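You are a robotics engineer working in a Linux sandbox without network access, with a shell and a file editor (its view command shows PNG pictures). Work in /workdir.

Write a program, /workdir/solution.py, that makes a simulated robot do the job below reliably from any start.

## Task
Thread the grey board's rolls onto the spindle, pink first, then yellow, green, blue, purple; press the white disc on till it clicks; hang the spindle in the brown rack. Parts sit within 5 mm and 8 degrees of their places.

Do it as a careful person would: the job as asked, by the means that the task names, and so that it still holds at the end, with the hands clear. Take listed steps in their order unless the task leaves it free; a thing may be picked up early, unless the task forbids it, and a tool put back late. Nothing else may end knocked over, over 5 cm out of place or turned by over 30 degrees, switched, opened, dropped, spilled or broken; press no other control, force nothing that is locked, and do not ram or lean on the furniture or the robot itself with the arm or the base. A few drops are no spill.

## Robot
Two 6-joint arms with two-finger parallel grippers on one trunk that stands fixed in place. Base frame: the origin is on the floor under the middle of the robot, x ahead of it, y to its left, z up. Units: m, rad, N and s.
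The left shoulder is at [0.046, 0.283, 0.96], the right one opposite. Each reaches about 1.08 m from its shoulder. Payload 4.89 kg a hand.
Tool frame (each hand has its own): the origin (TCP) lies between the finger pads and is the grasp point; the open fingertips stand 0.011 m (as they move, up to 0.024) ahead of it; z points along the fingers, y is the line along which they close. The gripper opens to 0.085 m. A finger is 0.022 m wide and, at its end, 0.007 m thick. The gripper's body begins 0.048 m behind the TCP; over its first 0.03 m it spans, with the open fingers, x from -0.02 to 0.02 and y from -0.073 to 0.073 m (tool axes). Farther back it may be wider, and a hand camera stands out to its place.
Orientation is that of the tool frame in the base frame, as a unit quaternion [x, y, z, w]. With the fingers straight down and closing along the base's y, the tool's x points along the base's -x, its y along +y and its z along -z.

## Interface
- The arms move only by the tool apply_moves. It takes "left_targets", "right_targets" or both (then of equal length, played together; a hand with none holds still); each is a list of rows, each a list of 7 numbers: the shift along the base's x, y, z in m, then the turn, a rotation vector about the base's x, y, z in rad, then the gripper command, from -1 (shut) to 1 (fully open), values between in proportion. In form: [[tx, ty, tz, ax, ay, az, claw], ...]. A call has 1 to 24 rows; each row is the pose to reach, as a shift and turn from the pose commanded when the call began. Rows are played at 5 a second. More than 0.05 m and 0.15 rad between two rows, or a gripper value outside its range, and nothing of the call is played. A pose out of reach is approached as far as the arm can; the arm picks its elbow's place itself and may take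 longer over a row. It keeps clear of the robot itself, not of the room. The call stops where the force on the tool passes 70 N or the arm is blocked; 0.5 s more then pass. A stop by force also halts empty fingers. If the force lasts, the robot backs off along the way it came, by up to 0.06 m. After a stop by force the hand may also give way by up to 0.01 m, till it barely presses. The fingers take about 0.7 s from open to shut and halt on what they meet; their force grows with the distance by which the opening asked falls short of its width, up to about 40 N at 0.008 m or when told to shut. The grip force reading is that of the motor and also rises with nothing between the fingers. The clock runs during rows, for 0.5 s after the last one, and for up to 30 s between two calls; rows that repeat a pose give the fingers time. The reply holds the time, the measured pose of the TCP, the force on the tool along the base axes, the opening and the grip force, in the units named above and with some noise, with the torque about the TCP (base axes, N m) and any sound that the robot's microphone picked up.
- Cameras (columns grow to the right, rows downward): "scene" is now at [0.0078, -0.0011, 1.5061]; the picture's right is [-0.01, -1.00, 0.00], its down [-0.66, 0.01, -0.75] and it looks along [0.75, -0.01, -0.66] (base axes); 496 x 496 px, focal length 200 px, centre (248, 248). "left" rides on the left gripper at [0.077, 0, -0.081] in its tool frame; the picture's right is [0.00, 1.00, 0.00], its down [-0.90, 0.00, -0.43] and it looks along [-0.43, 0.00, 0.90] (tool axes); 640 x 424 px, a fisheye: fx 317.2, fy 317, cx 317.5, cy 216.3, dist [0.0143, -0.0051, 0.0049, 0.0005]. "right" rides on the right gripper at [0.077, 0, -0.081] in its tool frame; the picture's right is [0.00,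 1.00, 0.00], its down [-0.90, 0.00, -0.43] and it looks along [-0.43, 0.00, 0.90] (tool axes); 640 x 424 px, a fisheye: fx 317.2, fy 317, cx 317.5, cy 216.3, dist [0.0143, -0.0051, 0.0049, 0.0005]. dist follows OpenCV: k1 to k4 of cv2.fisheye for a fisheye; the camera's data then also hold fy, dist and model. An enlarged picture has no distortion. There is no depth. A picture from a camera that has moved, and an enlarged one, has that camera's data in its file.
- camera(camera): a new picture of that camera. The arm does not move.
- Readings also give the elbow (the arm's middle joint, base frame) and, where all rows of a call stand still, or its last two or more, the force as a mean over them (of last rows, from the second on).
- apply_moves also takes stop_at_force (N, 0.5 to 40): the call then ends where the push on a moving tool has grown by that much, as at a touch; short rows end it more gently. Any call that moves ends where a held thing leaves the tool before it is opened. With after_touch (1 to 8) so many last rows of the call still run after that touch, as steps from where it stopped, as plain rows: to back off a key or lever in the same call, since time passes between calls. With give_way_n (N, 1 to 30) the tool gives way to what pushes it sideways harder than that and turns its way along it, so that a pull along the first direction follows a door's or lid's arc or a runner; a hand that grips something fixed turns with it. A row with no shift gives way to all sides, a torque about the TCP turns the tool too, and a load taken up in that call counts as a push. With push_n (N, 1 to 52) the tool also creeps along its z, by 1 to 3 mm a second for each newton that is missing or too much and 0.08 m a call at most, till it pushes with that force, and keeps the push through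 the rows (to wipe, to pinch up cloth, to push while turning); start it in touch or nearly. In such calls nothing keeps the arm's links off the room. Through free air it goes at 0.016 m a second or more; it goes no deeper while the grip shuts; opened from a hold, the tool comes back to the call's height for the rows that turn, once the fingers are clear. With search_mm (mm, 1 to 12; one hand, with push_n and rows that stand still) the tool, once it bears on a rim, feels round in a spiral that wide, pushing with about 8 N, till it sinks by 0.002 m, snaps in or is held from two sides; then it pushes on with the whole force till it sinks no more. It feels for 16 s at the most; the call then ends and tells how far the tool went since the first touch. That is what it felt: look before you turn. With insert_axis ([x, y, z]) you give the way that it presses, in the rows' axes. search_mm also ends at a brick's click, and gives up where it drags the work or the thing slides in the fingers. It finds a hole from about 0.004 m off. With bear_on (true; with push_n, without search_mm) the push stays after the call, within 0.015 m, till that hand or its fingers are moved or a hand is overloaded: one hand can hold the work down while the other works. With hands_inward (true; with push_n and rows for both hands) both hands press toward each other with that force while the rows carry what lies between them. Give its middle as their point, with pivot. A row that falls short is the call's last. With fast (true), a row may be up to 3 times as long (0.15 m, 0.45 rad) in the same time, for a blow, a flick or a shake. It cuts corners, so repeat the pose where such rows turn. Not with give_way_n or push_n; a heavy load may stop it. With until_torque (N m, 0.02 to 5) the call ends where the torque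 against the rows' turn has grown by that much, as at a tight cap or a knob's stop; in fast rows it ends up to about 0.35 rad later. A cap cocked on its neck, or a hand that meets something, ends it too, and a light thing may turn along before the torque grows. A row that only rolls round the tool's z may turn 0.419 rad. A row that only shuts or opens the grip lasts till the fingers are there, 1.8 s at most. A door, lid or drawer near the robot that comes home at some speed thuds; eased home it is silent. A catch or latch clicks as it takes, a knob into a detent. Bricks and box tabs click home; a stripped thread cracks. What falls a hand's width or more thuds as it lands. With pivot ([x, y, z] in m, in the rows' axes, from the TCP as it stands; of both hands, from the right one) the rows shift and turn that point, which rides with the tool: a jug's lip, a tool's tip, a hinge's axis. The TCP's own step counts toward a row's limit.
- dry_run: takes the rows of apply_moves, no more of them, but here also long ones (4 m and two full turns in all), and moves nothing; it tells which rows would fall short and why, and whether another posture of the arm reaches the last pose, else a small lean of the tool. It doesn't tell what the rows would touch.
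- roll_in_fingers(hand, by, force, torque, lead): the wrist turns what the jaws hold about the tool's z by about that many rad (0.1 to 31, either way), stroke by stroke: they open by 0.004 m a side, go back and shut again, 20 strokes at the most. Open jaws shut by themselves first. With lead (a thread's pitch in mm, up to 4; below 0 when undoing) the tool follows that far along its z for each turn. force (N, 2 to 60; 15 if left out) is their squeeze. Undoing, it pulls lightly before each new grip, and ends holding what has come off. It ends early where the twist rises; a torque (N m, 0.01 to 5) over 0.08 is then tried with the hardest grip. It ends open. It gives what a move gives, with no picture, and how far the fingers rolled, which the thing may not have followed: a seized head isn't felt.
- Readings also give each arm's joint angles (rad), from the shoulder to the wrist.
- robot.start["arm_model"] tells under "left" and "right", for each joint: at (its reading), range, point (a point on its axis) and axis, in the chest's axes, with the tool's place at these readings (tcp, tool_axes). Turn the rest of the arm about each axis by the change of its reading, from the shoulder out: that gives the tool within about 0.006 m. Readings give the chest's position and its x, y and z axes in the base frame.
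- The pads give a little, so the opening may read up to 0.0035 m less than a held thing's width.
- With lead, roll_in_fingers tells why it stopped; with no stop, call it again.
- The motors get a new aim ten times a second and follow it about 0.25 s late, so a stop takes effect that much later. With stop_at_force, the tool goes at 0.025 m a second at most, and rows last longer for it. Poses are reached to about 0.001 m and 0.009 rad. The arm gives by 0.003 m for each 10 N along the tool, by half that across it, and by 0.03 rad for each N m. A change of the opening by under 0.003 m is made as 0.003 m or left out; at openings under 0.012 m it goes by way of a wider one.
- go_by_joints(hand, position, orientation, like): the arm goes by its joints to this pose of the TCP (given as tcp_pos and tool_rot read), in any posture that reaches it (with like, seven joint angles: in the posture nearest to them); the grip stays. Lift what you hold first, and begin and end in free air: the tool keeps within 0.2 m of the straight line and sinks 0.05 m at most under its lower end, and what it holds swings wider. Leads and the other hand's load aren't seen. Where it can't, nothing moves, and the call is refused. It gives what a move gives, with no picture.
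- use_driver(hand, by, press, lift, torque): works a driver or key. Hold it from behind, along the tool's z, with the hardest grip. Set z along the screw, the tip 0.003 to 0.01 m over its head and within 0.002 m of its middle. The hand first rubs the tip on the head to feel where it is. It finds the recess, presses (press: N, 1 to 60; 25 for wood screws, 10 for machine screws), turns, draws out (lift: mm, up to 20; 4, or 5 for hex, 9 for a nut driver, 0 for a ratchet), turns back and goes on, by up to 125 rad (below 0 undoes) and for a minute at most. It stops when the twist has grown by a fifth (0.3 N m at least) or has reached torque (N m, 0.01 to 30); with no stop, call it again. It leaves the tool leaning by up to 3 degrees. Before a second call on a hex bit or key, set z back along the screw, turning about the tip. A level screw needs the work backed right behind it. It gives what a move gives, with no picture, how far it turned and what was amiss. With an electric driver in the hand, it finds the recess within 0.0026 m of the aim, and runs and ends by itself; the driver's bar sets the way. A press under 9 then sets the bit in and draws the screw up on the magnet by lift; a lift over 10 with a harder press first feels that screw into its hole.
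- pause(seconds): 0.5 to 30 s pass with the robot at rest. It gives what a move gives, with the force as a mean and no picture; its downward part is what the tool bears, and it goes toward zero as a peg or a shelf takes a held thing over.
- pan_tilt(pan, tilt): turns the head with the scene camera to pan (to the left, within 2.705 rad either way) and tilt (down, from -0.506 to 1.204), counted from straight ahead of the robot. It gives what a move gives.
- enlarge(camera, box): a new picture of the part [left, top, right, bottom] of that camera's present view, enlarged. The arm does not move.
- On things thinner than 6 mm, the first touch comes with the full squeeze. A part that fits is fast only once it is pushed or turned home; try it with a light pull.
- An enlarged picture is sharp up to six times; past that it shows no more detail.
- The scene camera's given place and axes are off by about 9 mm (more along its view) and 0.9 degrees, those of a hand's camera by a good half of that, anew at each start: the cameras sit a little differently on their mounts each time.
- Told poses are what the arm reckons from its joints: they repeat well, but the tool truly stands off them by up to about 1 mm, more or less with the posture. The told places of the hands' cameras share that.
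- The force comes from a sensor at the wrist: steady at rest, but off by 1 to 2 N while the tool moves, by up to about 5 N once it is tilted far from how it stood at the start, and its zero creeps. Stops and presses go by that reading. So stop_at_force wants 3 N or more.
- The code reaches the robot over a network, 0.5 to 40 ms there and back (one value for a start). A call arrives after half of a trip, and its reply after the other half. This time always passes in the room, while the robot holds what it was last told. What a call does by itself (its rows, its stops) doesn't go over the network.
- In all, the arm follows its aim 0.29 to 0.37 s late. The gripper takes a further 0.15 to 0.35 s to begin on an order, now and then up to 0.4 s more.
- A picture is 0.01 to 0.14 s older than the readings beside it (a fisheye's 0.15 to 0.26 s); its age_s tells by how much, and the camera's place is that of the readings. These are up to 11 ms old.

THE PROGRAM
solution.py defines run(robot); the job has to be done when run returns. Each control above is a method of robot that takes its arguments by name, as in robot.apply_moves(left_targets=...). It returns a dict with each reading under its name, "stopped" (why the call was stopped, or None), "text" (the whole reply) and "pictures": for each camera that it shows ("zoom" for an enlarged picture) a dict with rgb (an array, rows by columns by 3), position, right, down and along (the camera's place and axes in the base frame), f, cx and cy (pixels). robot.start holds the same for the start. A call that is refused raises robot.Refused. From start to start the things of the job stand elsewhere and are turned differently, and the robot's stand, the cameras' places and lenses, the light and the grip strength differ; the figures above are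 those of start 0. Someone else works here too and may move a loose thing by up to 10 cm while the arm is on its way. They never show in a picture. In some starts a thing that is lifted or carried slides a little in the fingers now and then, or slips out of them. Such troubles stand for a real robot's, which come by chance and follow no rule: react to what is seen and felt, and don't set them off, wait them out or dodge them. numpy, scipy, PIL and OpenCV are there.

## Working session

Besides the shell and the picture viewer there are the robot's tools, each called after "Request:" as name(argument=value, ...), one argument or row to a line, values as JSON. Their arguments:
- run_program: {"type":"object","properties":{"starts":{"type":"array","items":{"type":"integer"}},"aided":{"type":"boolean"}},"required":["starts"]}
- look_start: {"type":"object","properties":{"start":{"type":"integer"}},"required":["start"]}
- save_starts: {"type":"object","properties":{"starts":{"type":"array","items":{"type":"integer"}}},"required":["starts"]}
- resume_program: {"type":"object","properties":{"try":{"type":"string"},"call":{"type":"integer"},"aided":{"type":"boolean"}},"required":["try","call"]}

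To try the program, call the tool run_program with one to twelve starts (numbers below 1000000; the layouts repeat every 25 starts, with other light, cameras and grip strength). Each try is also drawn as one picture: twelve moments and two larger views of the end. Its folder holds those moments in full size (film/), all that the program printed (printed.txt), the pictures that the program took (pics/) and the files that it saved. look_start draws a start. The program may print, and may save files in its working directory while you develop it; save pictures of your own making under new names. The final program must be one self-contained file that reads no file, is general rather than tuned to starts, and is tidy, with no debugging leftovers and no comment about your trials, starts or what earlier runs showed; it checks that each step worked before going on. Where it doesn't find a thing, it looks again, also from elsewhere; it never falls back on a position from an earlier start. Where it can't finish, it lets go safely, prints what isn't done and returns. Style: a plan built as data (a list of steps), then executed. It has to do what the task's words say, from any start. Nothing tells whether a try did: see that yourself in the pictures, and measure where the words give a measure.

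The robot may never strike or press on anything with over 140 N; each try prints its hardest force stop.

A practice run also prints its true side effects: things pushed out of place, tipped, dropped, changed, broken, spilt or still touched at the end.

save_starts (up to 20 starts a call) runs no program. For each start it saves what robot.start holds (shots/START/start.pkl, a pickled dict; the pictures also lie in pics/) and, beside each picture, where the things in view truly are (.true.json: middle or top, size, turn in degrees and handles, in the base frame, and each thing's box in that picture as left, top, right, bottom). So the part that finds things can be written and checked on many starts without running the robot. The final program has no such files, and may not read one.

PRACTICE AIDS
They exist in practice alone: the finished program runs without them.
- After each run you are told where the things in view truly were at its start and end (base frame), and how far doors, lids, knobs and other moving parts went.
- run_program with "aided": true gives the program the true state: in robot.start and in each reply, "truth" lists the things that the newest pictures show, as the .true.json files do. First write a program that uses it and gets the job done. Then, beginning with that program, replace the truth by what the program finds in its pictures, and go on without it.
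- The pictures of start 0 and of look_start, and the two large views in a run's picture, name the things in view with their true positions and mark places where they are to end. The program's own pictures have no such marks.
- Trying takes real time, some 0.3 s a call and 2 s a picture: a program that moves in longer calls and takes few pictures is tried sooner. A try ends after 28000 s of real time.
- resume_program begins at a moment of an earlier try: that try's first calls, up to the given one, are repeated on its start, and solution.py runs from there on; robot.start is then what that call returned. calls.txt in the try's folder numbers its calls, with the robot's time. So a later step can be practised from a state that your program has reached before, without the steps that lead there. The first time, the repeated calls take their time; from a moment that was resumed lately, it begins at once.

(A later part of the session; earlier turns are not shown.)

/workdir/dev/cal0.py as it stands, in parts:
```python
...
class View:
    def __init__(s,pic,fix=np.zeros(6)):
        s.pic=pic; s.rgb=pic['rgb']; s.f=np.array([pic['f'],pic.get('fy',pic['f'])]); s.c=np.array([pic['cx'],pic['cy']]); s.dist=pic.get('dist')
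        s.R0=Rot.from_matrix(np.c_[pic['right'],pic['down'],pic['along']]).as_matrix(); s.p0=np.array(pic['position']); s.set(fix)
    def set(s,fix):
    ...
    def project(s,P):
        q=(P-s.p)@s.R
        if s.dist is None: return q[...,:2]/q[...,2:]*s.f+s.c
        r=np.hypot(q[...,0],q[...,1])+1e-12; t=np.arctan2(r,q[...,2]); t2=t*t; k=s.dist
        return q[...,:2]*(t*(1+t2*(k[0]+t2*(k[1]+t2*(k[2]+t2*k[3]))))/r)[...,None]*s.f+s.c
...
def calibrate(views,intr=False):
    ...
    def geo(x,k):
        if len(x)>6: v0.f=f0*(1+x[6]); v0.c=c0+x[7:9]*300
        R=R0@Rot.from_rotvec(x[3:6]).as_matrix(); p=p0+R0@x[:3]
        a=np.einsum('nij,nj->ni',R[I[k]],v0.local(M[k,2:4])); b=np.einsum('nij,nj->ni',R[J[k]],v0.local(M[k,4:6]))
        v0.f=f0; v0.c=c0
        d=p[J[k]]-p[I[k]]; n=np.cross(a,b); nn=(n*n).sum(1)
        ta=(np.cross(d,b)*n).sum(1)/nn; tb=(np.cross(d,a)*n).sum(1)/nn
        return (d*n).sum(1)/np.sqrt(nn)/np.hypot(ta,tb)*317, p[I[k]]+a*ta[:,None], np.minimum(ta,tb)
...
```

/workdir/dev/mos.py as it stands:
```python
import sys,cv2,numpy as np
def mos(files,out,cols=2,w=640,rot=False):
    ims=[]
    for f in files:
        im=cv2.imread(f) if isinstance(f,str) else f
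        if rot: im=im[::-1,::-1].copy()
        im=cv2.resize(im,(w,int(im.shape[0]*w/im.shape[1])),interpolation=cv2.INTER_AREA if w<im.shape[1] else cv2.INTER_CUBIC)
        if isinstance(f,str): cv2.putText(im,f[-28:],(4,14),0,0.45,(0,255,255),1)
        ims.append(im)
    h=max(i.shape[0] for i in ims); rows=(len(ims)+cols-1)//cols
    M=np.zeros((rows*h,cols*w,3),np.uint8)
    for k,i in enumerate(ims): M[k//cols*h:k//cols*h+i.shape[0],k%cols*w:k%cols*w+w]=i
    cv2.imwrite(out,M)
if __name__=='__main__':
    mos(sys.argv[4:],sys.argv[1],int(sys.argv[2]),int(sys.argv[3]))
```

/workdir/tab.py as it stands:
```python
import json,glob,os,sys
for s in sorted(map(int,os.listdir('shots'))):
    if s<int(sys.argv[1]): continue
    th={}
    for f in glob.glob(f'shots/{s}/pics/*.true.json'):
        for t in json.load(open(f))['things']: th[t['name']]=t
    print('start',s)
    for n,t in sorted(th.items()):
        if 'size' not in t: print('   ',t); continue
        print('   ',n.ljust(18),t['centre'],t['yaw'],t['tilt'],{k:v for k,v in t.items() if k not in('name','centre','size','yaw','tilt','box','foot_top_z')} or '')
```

Request:
run_program(
  starts=[16],
)

```text
start 16: the program ran to its end; ended at 30 s after 16 calls; force stops 0; side effects: none; picture: runs/006_start16/film.png
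truly, at the start (base frame, m): walnut tape rack middle [0.785, -0.17, 0.791], turned 90.0 degrees; wooden spindle middle [0.945, -0.1, 0.766], turned 90.0 degrees; pink washi roll middle [0.637, -0.181, 0.766], turned 148.0 degrees; yellow washi roll middle [0.82, -0.328, 0.766], turned -141.0 degrees; green washi roll middle [0.843, 0.108, 0.766], turned 17.0 degrees; blue washi roll middle [0.724, -0.372, 0.766], turned -179.0 degrees; purple washi roll middle [0.693, -0.103, 0.766], turned 139.0 degrees; end disc middle [0.714, 0.027, 0.763], turned -164.0 degrees; grey craft board middle [0.748, -0.127, 0.761], turned -90.0 degrees
truly, at the end (base frame, m): walnut tape rack middle [0.785, -0.17, 0.791], turned 90.0 degrees; wooden spindle middle [0.945, -0.1, 0.766], turned 90.0 degrees; pink washi roll middle [0.637, -0.181, 0.766], turned 148.0 degrees; yellow washi roll middle [0.82, -0.328, 0.766], turned -141.0 degrees; green washi roll middle [0.843, 0.108, 0.766], turned 17.0 degrees; blue washi roll middle [0.724, -0.372, 0.766], turned -179.0 degrees; purple washi roll middle [0.693, -0.103, 0.766], turned 139.0 degrees; end disc middle [0.714, 0.027, 0.763], turned -164.0 degrees; grey craft board middle [0.748, -0.127, 0.761], turned -90.0 degrees; wide script tape roll middle [0.975, -0.401, 0.77], turned -121.0 degrees
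right err [-0.4 -0.2  0. ] [ 0.  0. -2.] None F [0.4, 0.0, 0.3] w 0.0852 q [0.063, 0.237, 0.0, 1.674, 1.911, 1.571, 0.065] t 1.5
left err [0.4 0.  0.1] [-0.3  3.8 -2. ] None F [1.4, 0.3, -2.0] w 0.0852 q [-0.239, 0.213, 0.0, 1.763, 1.646, 0.651, -1.974] t 5.4
right err [0.7 0.2 0.3] [-0. -0.  0.] None F [0.0, -0.5, 0.2] w 0.0852 q [0.065, 0.239, 0.0, 1.67, 1.909, 1.571, -1.508] t 9.1
right err [-0.1  0.3 -0.8] [0.  2.8 0. ] None F [0.1, -0.7, 0.5] w 0.0432 q [0.065, 0.239, 0.0, 1.674, 1.911, 1.571, -1.508] t 11.7
right err [-0.4 -0.2  0. ] [ 0. -2.  2.] None F [0.0, -0.9, 0.2] w 0.0432 q [0.063, 0.237, 0.0, 1.676, 1.913, 1.571, 0.061] t 15.4
right err [-0.4 -0.1  0.2] [-2.8 -0.  -0. ] None F [-0.3, -0.3, 0.2] w 0.028 q [0.065, 0.237, 0.0, 1.674, 1.909, 1.573, 1.634] t 19.1
right err [0.6 0.  0.3] [-4.  6.  0.] None F [-0.2, -0.6, 0.3] w 0.0432 q [0.065, 0.243, 0.0, 1.665, 1.902, 1.574, 0.066] t 22.8
left err [-0.5  0.5  0.2] [ 3.5  1.2 -0.7] None F [1.8, 0.7, -1.9] w 0.0852 q [-0.398, -0.124, 0.0, 1.578, 0.867, 0.649, -2.265] t 25.1
left err [ 0.1 -1.  -0.2] [ 0. -6.  2.] None F [-0.1, 0.1, -0.1] w 0.0852 q [-0.337, -0.023, 0.0, 1.834, 1.817, 1.569, -0.335] t 29.2
```

```bash
cd /workdir; python3 - <<'E'
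import sys,pickle,cv2,numpy as np; sys.path.insert(0,'dev')
from mos import mos
from cal0 import View,Rot
L=pickle.load(open('runs/006_start16/log.pkl','rb'))
# rectify on the plane y=const through the right tool, 1px = 0.5mm
ims=[]
for k,l in enumerate(L[:4]):
    v=View(l['pic']); X,Z=np.meshgrid(np.arange(0.16,-0.16,-0.0005),np.arange(0.30,-0.04,-0.0005))
    P=np.stack([0.62+X,np.full_like(X,-0.25),1.0+Z],-1); uv=v.project(P).astype(np.float32)
    im=cv2.remap((255*(v.rgb[...,::-1]/255.)**0.6).astype(np.uint8),uv[...,0],uv[...,1],1)
    for x in range(-16,17,2): cv2.line(im,(320-x*20,0),(320-x*20,680),(0,200,255) if x%10==0 else (0,110,110),1)
    for z in range(-4,31,2): cv2.line(im,(0,600-z*20),(640,600-z*20),(0,200,255) if z%10==0 else (0,110,110),1)
    ims.append(im)
ims+=[l['pic']['rgb'][...,::-1].copy() for l in L[4:]]
mos(ims,'pics/a.png',3,600)
E
```

```text
(no output)
```

View /workdir/pics/a.png

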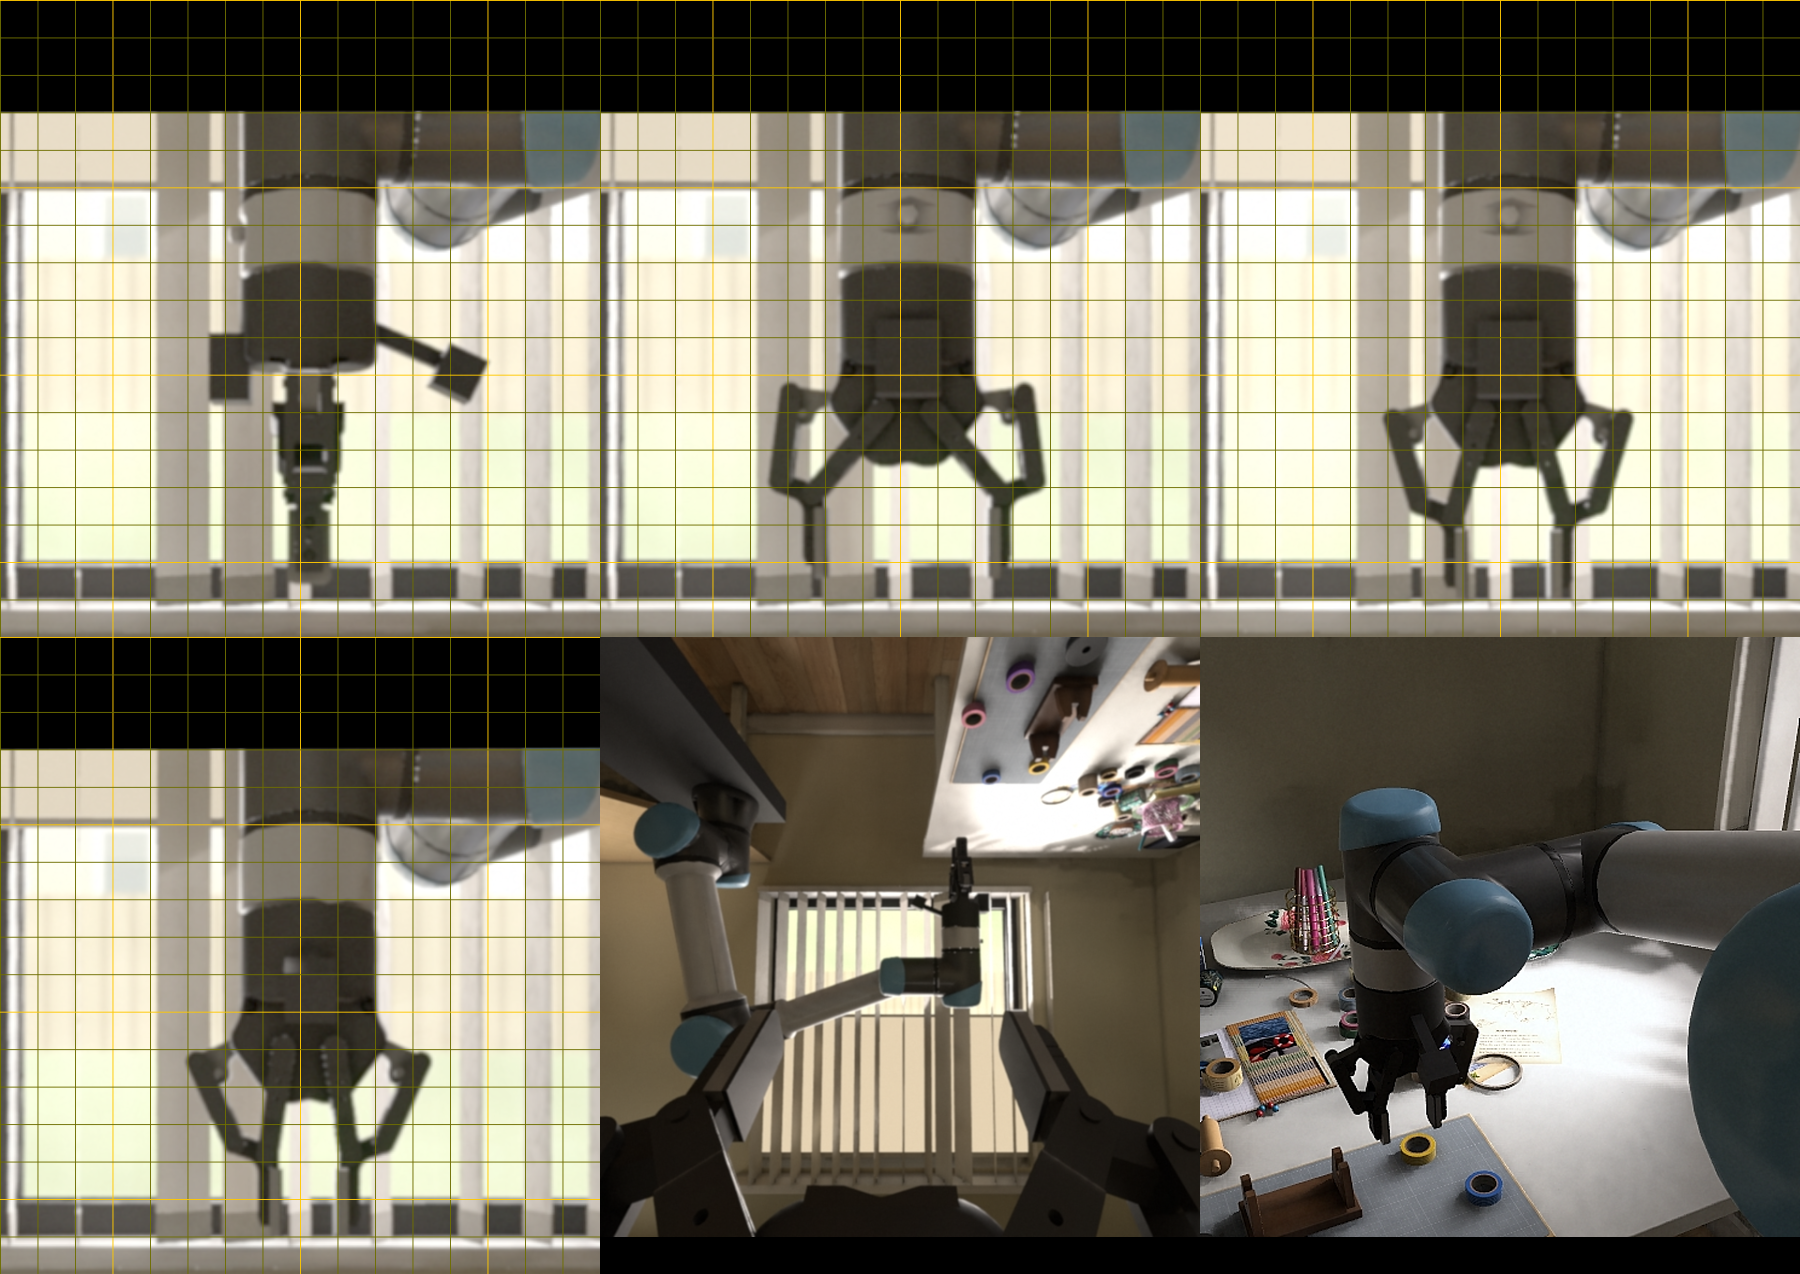

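```bash
cd /workdir; mkdir -p src
cat > src/10_geometry.py <<'E'
# ---------------------------------------------------------------- frames

UP = np.array([0.0, 0.0, 1.0])
MM = 0.001


def unit(v):
    v = np.asarray(v, float)
    return v / (np.linalg.norm(v, axis=-1, keepdims=True) + 1e-12)


def turn(rotvec):
    return Rotation.from_rotvec(np.asarray(rotvec, float)).as_matrix()


def turn_between(a, b):
    """The smallest rotation that takes direction a to direction b."""
    return turn(unit(np.cross(a, b)) * angle_between(a, b))


def angle_between(a, b):
    return float(np.arctan2(np.linalg.norm(np.cross(a, b)), np.dot(a, b)))


def rotvec_of(matrix):
    return Rotation.from_matrix(matrix).as_rotvec()


def frame(place=(0, 0, 0), axes=None):
    pose = np.eye(4)
    pose[:3, 3] = place
    if axes is not None:
        pose[:3, :3] = axes
    return pose


def frame_along(place, axis):
    """A frame at place whose z is axis."""
    axis = unit(axis)
    side = unit(np.cross([0, 1, 0] if abs(axis[1]) < 0.9 else [1, 0, 0], axis))
    return frame(place, np.column_stack([side, np.cross(axis, side), axis]))


def inverse(pose):
    return frame(-pose[:3, :3].T @ pose[:3, 3], pose[:3, :3].T)


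def shifted(pose, shift):
    return frame(pose[:3, 3] + shift, pose[:3, :3])


def to_world(pose, points):
    return np.asarray(points) @ pose[:3, :3].T + pose[:3, 3]


def to_local(pose, points):
    return (np.asarray(points) - pose[:3, 3]) @ pose[:3, :3]


# ---------------------------------------------------------------- solids

def outline_distance(u, v, corners):
    """Signed distance of the points (u, v) from a polygon, negative inside."""
    nearest = np.full(np.shape(u), np.inf)
    inside = np.zeros(np.shape(u), bool)
    for (au, av), (bu, bv) in zip(corners, np.roll(corners, -1, 0)):
        du, dv, eu, ev = u - au, v - av, bu - au, bv - av
        t = np.clip((du * eu + dv * ev) / (eu * eu + ev * ev), 0, 1)
        nearest = np.minimum(nearest, (du - t * eu) ** 2 + (dv - t * ev) ** 2)
        if ev:
            inside ^= ((av > v) != (bv > v)) & (du < dv * eu / ev)
    return np.where(inside, -1, 1) * np.sqrt(nearest)


def line_samples(a, b, step):
    a, b = np.asarray(a, float), np.asarray(b, float)
    count = max(1, round(np.linalg.norm(b - a) / step))
    points = a + (b - a) * ((np.arange(count) + 0.5) / count)[:, None]
    return points, np.tile(unit(b - a), (count, 1))


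class Lathe:
    """A solid turned about z, from its (radius, z) outline in mm."""

    def __init__(self, outline):
        self.outline = np.array(outline, float) * MM
        self.section = self.outline.copy()
        self.section[self.section[:, 0] == 0, 0] = -0.1

    def distance(self, p):
        return outline_distance(np.hypot(p[..., 0], p[..., 1]), p[..., 2], self.section)

    def edges(self, eye, step):
        """Points and tangents of the rims, and of the silhouette as seen from eye."""
        bearing, away = np.arctan2(eye[1], eye[0]), np.hypot(eye[0], eye[1])
        for (r, z), (next_r, next_z) in zip(self.outline, np.roll(self.outline, -1, 0)):
            if r == 0:
                continue
            a = np.linspace(0, 2 * np.pi, max(16, round(6.28 * r / step)), endpoint=False)
            yield (np.column_stack([r * np.cos(a), r * np.sin(a), np.full_like(a, z)]),
                   np.column_stack([-np.sin(a), np.cos(a), np.zeros_like(a)]))
            if r == next_r and next_z > z and away > 1.2 * r:
                for a in bearing + np.arccos(r / away) * np.array([-1, 1]):
                    x, y = r * np.cos(a), r * np.sin(a)
                    yield line_samples((x, y, z), (x, y, next_z), step)


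class Prism:
    """A solid drawn along x between two ends, from its (y, z) outline in mm."""

    def __init__(self, outline, ends):
        self.outline = np.array(outline, float) * MM
        self.ends = np.array(sorted(ends), float) * MM

    def distance(self, p):
        across = outline_distance(p[..., 1], p[..., 2], self.outline)
        along = np.maximum(self.ends[0] - p[..., 0], p[..., 0] - self.ends[1])
        outside = np.hypot(np.maximum(across, 0), np.maximum(along, 0))
        return outside + np.minimum(np.maximum(across, along), 0)

    def edges(self, eye, step):
        for a, b in zip(self.outline, np.roll(self.outline, -1, 0)):
            yield line_samples((self.ends[0], *a), (self.ends[1], *a), step)
            for x in self.ends:
                yield line_samples((x, *a), (x, *b), step)


def block(x, y, z):
    """A box from its ranges in mm."""
    return Prism([(y[0], z[0]), (y[1], z[0]), (y[1], z[1]), (y[0], z[1])], x)


class Thing:
    """A rigid thing: its solids and where it is."""

    def __init__(self, name, solids, pose):
        self.name, self.solids, self.pose = name, solids, pose

    @property
    def place(self):
        return self.pose[:3, 3]

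    @property
    def axis(self):
        return self.pose[:3, 2]

    def at(self, pose):
        return Thing(self.name, self.solids, pose)

    def point(self, height):
        """The point of its axis that far from its foot."""
        return self.place + height * self.axis

    def distance(self, points):
        local = to_local(self.pose, points)
        return np.min([solid.distance(local) for solid in self.solids], axis=0)

    def edges(self, eye, step):
        local_eye = to_local(self.pose, eye)
        found = [e for solid in self.solids for e in solid.edges(local_eye, step)]
        points, tangents = (np.concatenate(part) for part in zip(*found))
        return to_world(self.pose, points), tangents @ self.pose[:3, :3].T


E
cat > dev/rect.py <<'E'
import numpy as np,cv2
def rect(v,origin,ex,ey,xr,yr,res,grid=5,gamma=0.7):
    """rectify view on plane; x right, y up; ranges in mm"""
    xs=np.arange(xr[0],xr[1],res); ys=np.arange(yr[1],yr[0],-res); X,Y=np.meshgrid(xs,ys)
    P=origin+X[...,None]*1e-3*np.array(ex)+Y[...,None]*1e-3*np.array(ey); uv=v.project(P).astype(np.float32)
    im=cv2.remap((255*(v.rgb[...,::-1]/255.)**gamma).astype(np.uint8),uv[...,0],uv[...,1],cv2.INTER_CUBIC); o=im.copy()
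    for x in range(-300,301,grid):
        u=int(round((x-xr[0])/res)); cv2.line(o,(u,0),(u,9999),(0,255,255) if x%10==0 else (255,255,0),1)
        if x%10==0: cv2.putText(im,str(x),(u+2,12),0,0.4,(0,0,255),1)
        w=int(round((yr[1]-x)/res)); cv2.line(o,(0,w),(9999,w),(0,255,255) if x%10==0 else (255,255,0),1)
        if x%10==0: cv2.putText(im,str(x),(2,w-2),0,0.4,(0,0,255),1)
    return cv2.addWeighted(im,0.75,o,0.25,0)
E
python3 - <<'E'
import sys,pickle,cv2,numpy as np; sys.path.insert(0,'dev')
from mos import mos
from rect import rect
from cal0 import View,Rot
L=pickle.load(open('runs/005_start2/log.pkl','rb'))
fix=np.array([-0.73,3.04,3,4.09,7.59,-2.21])*1e-3
V=lambda t:[View(l['pic'],fix) for l in L if l['tag']==t]
a=np.radians(-13); ex=np.array([np.cos(a),np.sin(a),0]); ey=np.array([-np.sin(a),np.cos(a),0]); o=np.array([0.729,-0.1,0.7587])
r=V('rack'); s=V('spindle')
a=np.radians(-1); ax=np.array([np.cos(a),np.sin(a),-0.087]); ax/=np.linalg.norm(ax); c=np.array([0.946,-0.049,0.766]); d=s[2].p-c; up=np.cross(ax,d); up/=np.linalg.norm(up)
mos([rect(r[2],o-0.056*ex,ey,[0,0,1],(-45,45),(-5,70),0.11),rect(r[3],o+[0,0,0.065],ex,ey,(-70,70),(-45,45),0.17),rect(r[3],o+[0,0,0.01],ex,ey,(-70,70),(-45,45),0.17),rect(s[2],c,ax,up,(-65,65),(-30,30),0.16)],'pics/a.png',2,820)
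E
```

```text
(no output)
```

View /workdir/pics/a.png

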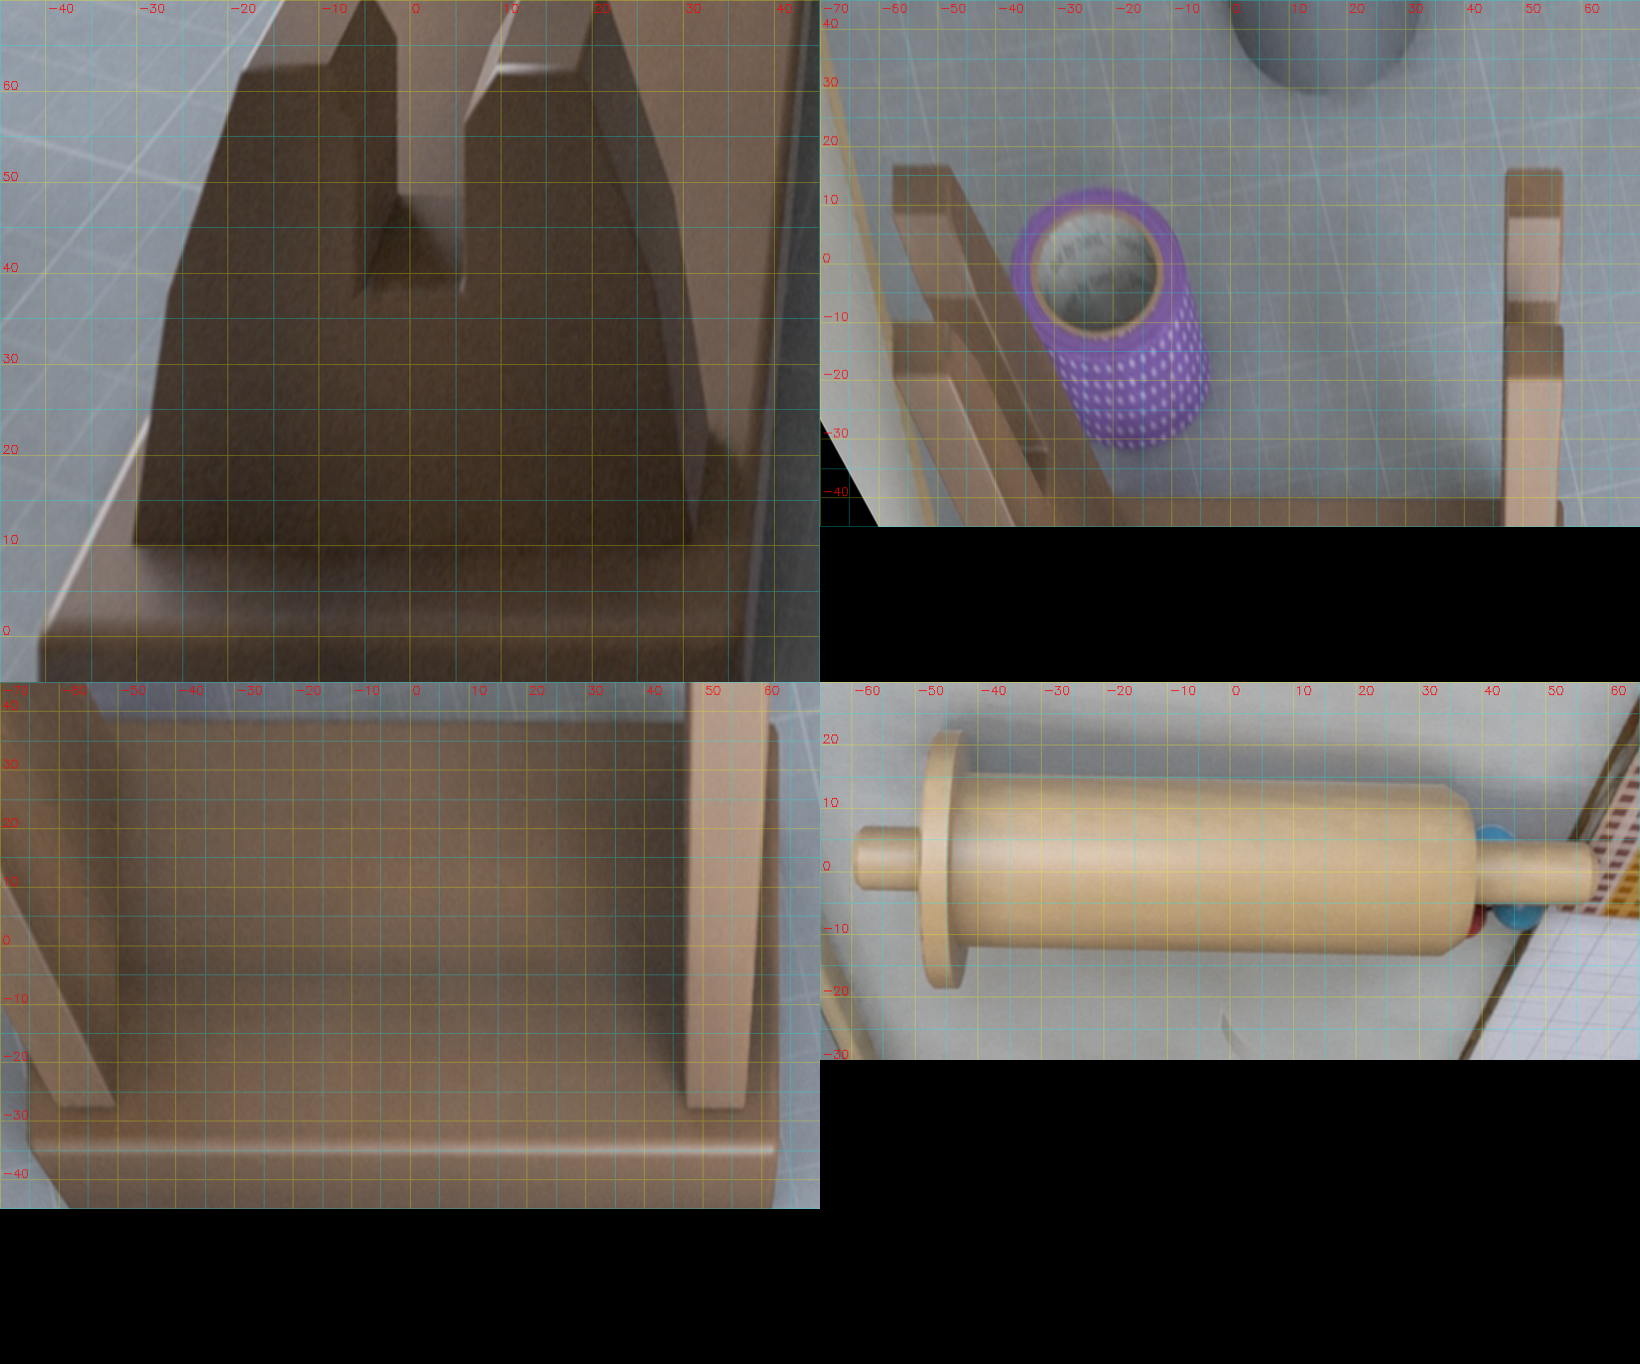

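```bash
cd /workdir; cat > src/30_vision.py <<'E'
# ---------------------------------------------------------------- pictures

class View:
    """One picture with its camera. The hand's calibration corrects the told place and axes."""

    def __init__(self, picture, correction, occluders=()):
        self.rgb = picture["rgb"]
        self.focal = np.array([picture["f"], picture.get("fy", picture["f"])], float)
        self.centre = np.array([picture["cx"], picture["cy"]], float)
        self.distortion = picture.get("dist")
        axes = np.column_stack([picture["right"], picture["down"], picture["along"]])
        self.told = frame(picture["position"], turn(rotvec_of(axes)))
        self.correction = correction
        self.occluders = list(occluders)
        self._blurred = {}

    @property
    def pose(self):
        return self.told @ frame(self.correction[:3], turn(self.correction[3:]))

    @property
    def eye(self):
        return to_world(self.told, self.correction[:3])

    def _bend(self, angle):
        return 1 + sum(k * angle ** (2 * i + 2) for i, k in enumerate(self.distortion))

    def project(self, points):
        p = to_local(self.pose, points)
        if self.distortion is None:
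            return p[..., :2] / np.maximum(p[..., 2:], 1e-4) * self.focal + self.centre
        off = np.hypot(p[..., :1], p[..., 1:2]) + 1e-12
        angle = np.arctan2(off, p[..., 2:])
        return p[..., :2] / off * angle * self._bend(angle) * self.focal + self.centre

    def shows(self, pixels, border=3):
        size = np.array(self.rgb.shape[1::-1])
        within = np.all((pixels > border) & (pixels < size - 1 - border), axis=-1)
        if self.distortion is not None:
            within &= np.linalg.norm(pixels - self.centre, axis=-1) < 1.05 * self.focal[0]
        return within

    def unblocked(self, points, things):
        """Which points the camera sees past these things."""
        ahead = np.cumsum(np.linspace(0.7, 6, 36)) * MM
        probes = points[:, None] + unit(self.eye - points)[:, None] * ahead[:, None]
        free = np.ones(len(points), bool)
        for thing in things:
            free[free] = thing.distance(probes[free]).min(axis=1) > -0.15 * MM
        return free

    def tones(self, blur):
        """Brightness and two colour differences, on a scale that exposure hardly changes."""
        blur = round(2 ** (round(2 * np.log2(max(blur, 0.7))) / 2), 2)
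        if blur not in self._blurred:
            smooth = cv2.GaussianBlur(self.rgb.astype(np.float32), (0, 0), blur)
            self._blurred[blur] = cv2.transform(np.log(smooth + 25), TONE_MIX)
        return self._blurred[blur], blur


TONE_MIX = np.array([[0.33, 0.34, 0.33], [0.8, -0.8, 0], [0.4, 0.4, -0.8]], np.float32)


def sample(image, pixels):
    pixels = np.asarray(pixels, np.float32)
    flat = pixels.reshape(-1, 2)
    flat = np.pad(flat, ((0, -len(flat) % 256), (0, 0))).reshape(-1, 256, 2)
    values = cv2.remap(image, flat, None, cv2.INTER_LINEAR, borderMode=cv2.BORDER_REPLICATE)
    values = values.reshape(-1, *image.shape[2:])[:pixels.size // 2]
    return values.reshape(pixels.shape[:-1] + image.shape[2:])


# ---------------------------------------------------------------- fitting shapes to edges

FAINT_EDGE = 0.06


class Outline:
    """The edges of a thing that one view shows, kept in the thing's own frame."""

    def __init__(self, thing, view, others=()):
        self.view = view
        self.pixel = np.linalg.norm(view.eye - thing.place) / view.focal[0]
        points, tangents = thing.edges(view.eye, max(2.5 * MM, 4 * self.pixel))
        keep = view.shows(view.project(points))
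        keep &= np.abs(np.sum(unit(points - view.eye) * tangents, axis=1)) < 0.97
        keep[keep] = view.unblocked(points[keep], [thing, *others, *view.occluders])
        self.points = to_local(thing.pose, points[keep])
        self.tangents = tangents[keep] @ thing.pose[:3, :3]

    def match(self, pose, reach):
        """Looks across each edge, up to reach, for the picture's own edge.

        Returns the points, how their pixels answer to a shift, the pixels to go, the edges'
        strength from 0 to 1, and the reach in pixels.
        """
        view, tiny = self.view, 1e-5
        points = to_world(pose, self.points)
        pixels = view.project(points)
        slopes = np.stack([view.project(points + tiny * e) - pixels for e in np.eye(3)], -1) / tiny
        along = unit(np.einsum("nij,nj->ni", slopes, self.tangents @ pose[:3, :3].T))
        across = along[:, ::-1] * [1, -1]
        span = max(reach / self.pixel, 1.5)
        image, blur = view.tones(min(span / 3, 4))
        count = int(np.ceil(span / (0.7 * blur)))
        offsets = np.arange(-count - 3, count + 4) * 0.7 * blur
        spots = pixels[:, None] + offsets[:, None] * across[:, None]
        profile = sum(sample(image, spots + k * 1.5 * blur * along[:, None]) for k in (-1, 0, 1)) / 3
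        contrast = np.linalg.norm(profile[:, 4:] - profile[:, :-4], axis=-1)
        before, here, after = contrast[:, :-2], contrast[:, 1:-1], contrast[:, 2:]
        strength = np.where((here >= before) & (here > after), here / (here + FAINT_EDGE), 0) ** 2
        offsets = offsets[3:-3] + 0.35 * blur * (after - before) / np.maximum(
            2 * here - before - after, 1e-6).clip(min=np.abs(after - before))
        merit = strength * np.exp(-(offsets / span) ** 2)
        best = np.arange(len(points)), merit.argmax(axis=1)
        return points, np.einsum("ni,nij->nj", across, slopes), offsets[best], merit[best], span

    def support(self, pose, reach):
        return self.match(pose, reach)[3] if len(self.points) else np.zeros(0)


def refine(thing, outlines, slack, reaches):
    """Moves a thing onto the edges in its views; slack is how far each of its six ways may give."""
    pose, gone = thing.pose.copy(), np.zeros(6)
    prior = 1 / np.square(slack)
    for reach in reaches:
        normal, pull = np.diag(prior), -prior * gone
        for outline in outlines:
            if len(outline.points):
                points, answer, miss, merit, span = outline.match(pose, reach)
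                rows = np.hstack([answer, np.cross(points - pose[:3, 3], answer)])
                weighted = rows.T * merit / span ** 2
                normal, pull = normal + weighted @ rows, pull + weighted @ miss
        step = np.linalg.solve(normal, pull)
        gone += step
        pose = frame(pose[:3, 3] + step[:3], turn(step[3:]) @ pose[:3, :3])
    return thing.at(pose)


E
cat > dev/lib.py <<'E'
import numpy as np,cv2,pickle,sys,time,glob,json,os,itertools,dataclasses,functools
from scipy.spatial.transform import Rotation
from scipy import ndimage
def load(g,*names):
    for f in sorted(glob.glob('/workdir/src/*.py')):
        if not names or os.path.basename(f)[:2] in names: exec(compile(open(f).read(),f,'exec'),g)
def draw(view,outlines_poses,scale=1,crop=None):
    im=cv2.resize(view.rgb[...,::-1],None,fx=scale,fy=scale,interpolation=cv2.INTER_CUBIC)
    for o,pose in outlines_poses:
        if not len(o.points): continue
        P=o.points@pose[:3,:3].T+pose[:3,3]; m=o.support(pose,0.0004)
        for (u,v),k in zip(view.project(P),m): cv2.circle(im,(int(((u+.5)*scale-.5)*16),int(((v+.5)*scale-.5)*16)),20,(0,255,0) if k>0.2 else (0,0,255),-1,cv2.LINE_AA,4)
    return im
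E
cat > dev/measure.py <<'E'
from lib import *; load(globals(),'10','30')
from mos import mos
L=pickle.load(open('/workdir/runs/005_start2/log.pkl','rb'))
def mirror(h): return h+[(-y,z) for y,z in h[::-1]]
def roll(p): return [Lathe([(p[0],0),(p[2],0),(p[2],p[3]),(p[1],p[3]),(p[0],p[3])])]
def puck(p): return [Lathe([(p[0],0),(p[1],0),(p[1],p[2]-p[4]),(p[1]-p[3],p[2]),(p[0],p[2])])]
def spindle(p): 
    r,R,B,z1,z2,z3,c1,c2,c3,c4,H=p
    return [Lathe([(0,0),(r-c3,0),(r,c3),(r,z1),(R,z1),(R,z2),(B,z2),(B,z3-c2),(B-c1,z3),(r,z3),(r,H-c4),(r-c3,H),(0,H)])]
def rack(p):
    X,Y,h,x0,x1,y0,y1,z1,y2,H,y3,y4,z4,z5=p
    o=mirror([(y0,h),(y1,z1),(y2,H),(y3,H),(y4,z4),(y4,z5)])
    return [block((-X,X),(-Y,Y),(0,h)),Prism(o,(x0,x1)),Prism(o,(-x0,-x1))]
def board(p): return [block((-p[0],p[0]),(-p[1],p[1]),(-p[2],-p[3])),block((-p[4],p[4]),(-p[5],p[5]),(-p[3],0))]
Z=0.7587; rz=lambda d:turn([0,0,np.radians(d)])
kinds={'roll':[roll,[15,16.3,21.5,15]],'disc':[puck,[5.4,20,9,1,1]],'socket':[puck,[5.5,26,14,1,1]],'spindle':[spindle,[5,20,13.3,10.5,14.5,95,2,3,1.2,1.2,115]],
'rack':[rack,[62.5,36,11.5,46.5,56,30,26,40,18,65,9,5.8,59,40]],'board':[board,[117.5,290,8.7,1,114,286.5]]}
ax=unit([1,-0.017,-0.087]); ad=unit([0,-np.sin(.33),np.cos(.33)])
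items=[('roll',frame([0.674,-0.201,Z])),('roll',frame([0.697,-0.002,Z])),('roll',frame([0.816,-0.26,Z])),('roll',frame([0.653,0.161,Z])),('roll',frame([0.858,0.156,Z])),('disc',frame_along(np.array([0.681,-0.289,0.761])-0.0045*ad,ad)),('socket',frame([0.78,0.085,Z])),('spindle',frame_along(np.array([0.946,-0.049,0.766])-0.0575*ax,ax)),('rack',frame([0.729,-0.1,Z],rz(-13))),('board',frame([0.75,0.01,Z]))]
fix={'left':np.array([3.5,-1,2,1.6,-2,1.8])*1e-3,'right':np.array([-0.73,3.04,3,4.09,7.59,-2.21])*1e-3}
V=[(l['hand'],l['tag'],View(l['pic'],fix[l['hand']])) for l in L if l['tag']!='fingers']
off={};n=12
for k in kinds: kinds[k][1]=np.array(kinds[k][1],float); off[k]=n; n+=len(kinds[k][1])
p0={k:kinds[k][1].copy() for k in kinds}
poses=[p for _,p in items]; N=n+6*len(items)
fing=Thing('f',[block((-14,14),(42,75),(-90,11)),block((-14,14),(-75,-42),(-90,11))],None)
MOUNT=frame([0.0765,0,-0.081],turn(rotvec_of(np.array([[0,-.9029,-.4299],[1,0,0],[0,-.4299,.9029]]))))
for it,reach in enumerate([5,5,4,3,3,2,2,1.5,1.5,1,1,1,.7,.7,.5,.5,.5,.4,.4,.4,.4]):
    A=np.zeros((N,N)); b=np.zeros(N); outs={}
    for i,(k,_) in enumerate(items):
        fn,p=kinds[k]; th=Thing(k,fn(p),poses[i])
        for j,(h,tag,v) in enumerate(V):
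            if tag!='cal' and tag!=k or (k=='roll' and tag=='roll' and i): continue
            v.occluders=[fing.at(v.told@inverse(MOUNT))]
            o=Outline(th,v); outs[i,j]=o
            if not len(o.points): continue
            P,a,miss,merit,span=o.match(poses[i],reach*MM); J=np.zeros((len(P),N)); R=v.told[:3,:3]; c=0 if h=='left' else 6
            J[:,c:c+3]=-a@R; J[:,c+3:c+6]=-np.cross(P-v.eye,a)@R
            J[:,n+6*i:n+6*i+6]=np.hstack([a,np.cross(P-poses[i][:3,3],a)])
            if it>5 and (tag!='cal' or k=='board'):
                step=max(2.5*MM,4*o.pixel); E=th.edges(v.eye,step)[0]; idx=np.argmin(((P[:,None]-E[None])**2).sum(-1),1)
                for q in range(len(p)):
                    for e in (1e-4,-1e-4):
                        pp=p.copy(); pp[q]+=e; E2=Thing(k,fn(pp),poses[i]).edges(v.eye,step)[0]
                        if len(E2)==len(E): J[:,off[k]+q]=((E2-E)[idx]*a).sum(1)/e*1000; break
            W=J.T*merit/span**2; A+=W@J; b+=W@miss
    pr=np.r_[np.full(12,0.01),np.full(n-12,0.0007),np.tile([.01,.01,.01,.3,.3,.3],len(items))]
    x=np.linalg.solve(A+np.diag(1/pr**2),b)
    fix['left']+=x[:6]; fix['right']+=x[6:12]
    for k in kinds: kinds[k][1]+=x[off[k]:off[k]+len(kinds[k][1])]*1000
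    for i in range(len(items)): s=x[n+6*i:n+6*i+6]; poses[i]=frame(poses[i][:3,3]+s[:3],turn(s[3:])@poses[i][:3,:3])
np.set_printoptions(suppress=True,linewidth=150)
print({h:(f*1000).round(2) for h,f in fix.items()})
for k in kinds: print(k,kinds[k][1].round(2))
for (k,_),p in zip(items,poses): print(k,(p[:3,3]*1000).round(1),p[:3,2].round(3))
ims=[draw(v,[(o,poses[i]) for (i,jj),o in outs.items() if jj==j]) for j,(h,t,v) in enumerate(V)]
mos([ims[j] for j in (7,8,11,13,16,25)],'/workdir/pics/a.png',3,600)
mos([draw(V[j][2],[(o,poses[i]) for (i,jj),o in outs.items() if jj==j],2) for j in (0,)],'/workdir/pics/b.png',1,1280)
E
cd dev; time python3 measure.py
```

```text
{'left': array([ 2.21, -2.72,  3.71, -0.61,  1.7 ,  3.05]), 'right': array([-1.92,  3.48,  7.53,  1.86, 10.26, -6.72])}
roll [14.77 16.46 21.38 15.24]
disc [ 5.29 19.09 13.4  -0.06 -0.03]
socket [ 5.46 24.87 21.17 -0.04  0.01]
spindle [  5.02  19.41  13.45  11.9   16.03  94.07   2.19   1.83   1.04   1.3  114.88]
rack [62.31 35.68 12.18 46.85 56.45 29.87 25.81 40.4  17.72 64.02  9.03  5.7  57.94 40.03]
board [117.84 287.64   7.22   1.61 113.4  286.11]
roll [ 673.7 -200.6  758.4] [ 0.001 -0.001  1.   ]
roll [696.9  -2.2 758.5] [-0.003  0.028  1.   ]
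roll [ 815.1 -258.7  758.2] [ 0.071 -0.082  0.994]
roll [653.1 161.3 758.1] [0.    0.038 0.999]
roll [858.6 155.8 757.6] [0.013 0.056 0.998]
disc [ 681.  -285.5  751.9] [ 0.001 -0.311  0.95 ]
socket [770.7  85.5 751.8] [-0.005  0.003  1.   ]
spindle [889.  -50.2 770.8] [ 0.996  0.035 -0.086]
rack [728.9 -99.3 759.5] [-0.001 -0.003  1.   ]
board [750.1  10.1 758.1] [0.002 0.    1.   ]
real	0m22.952s
user	0m44.361s
sys	0m0.715s
```

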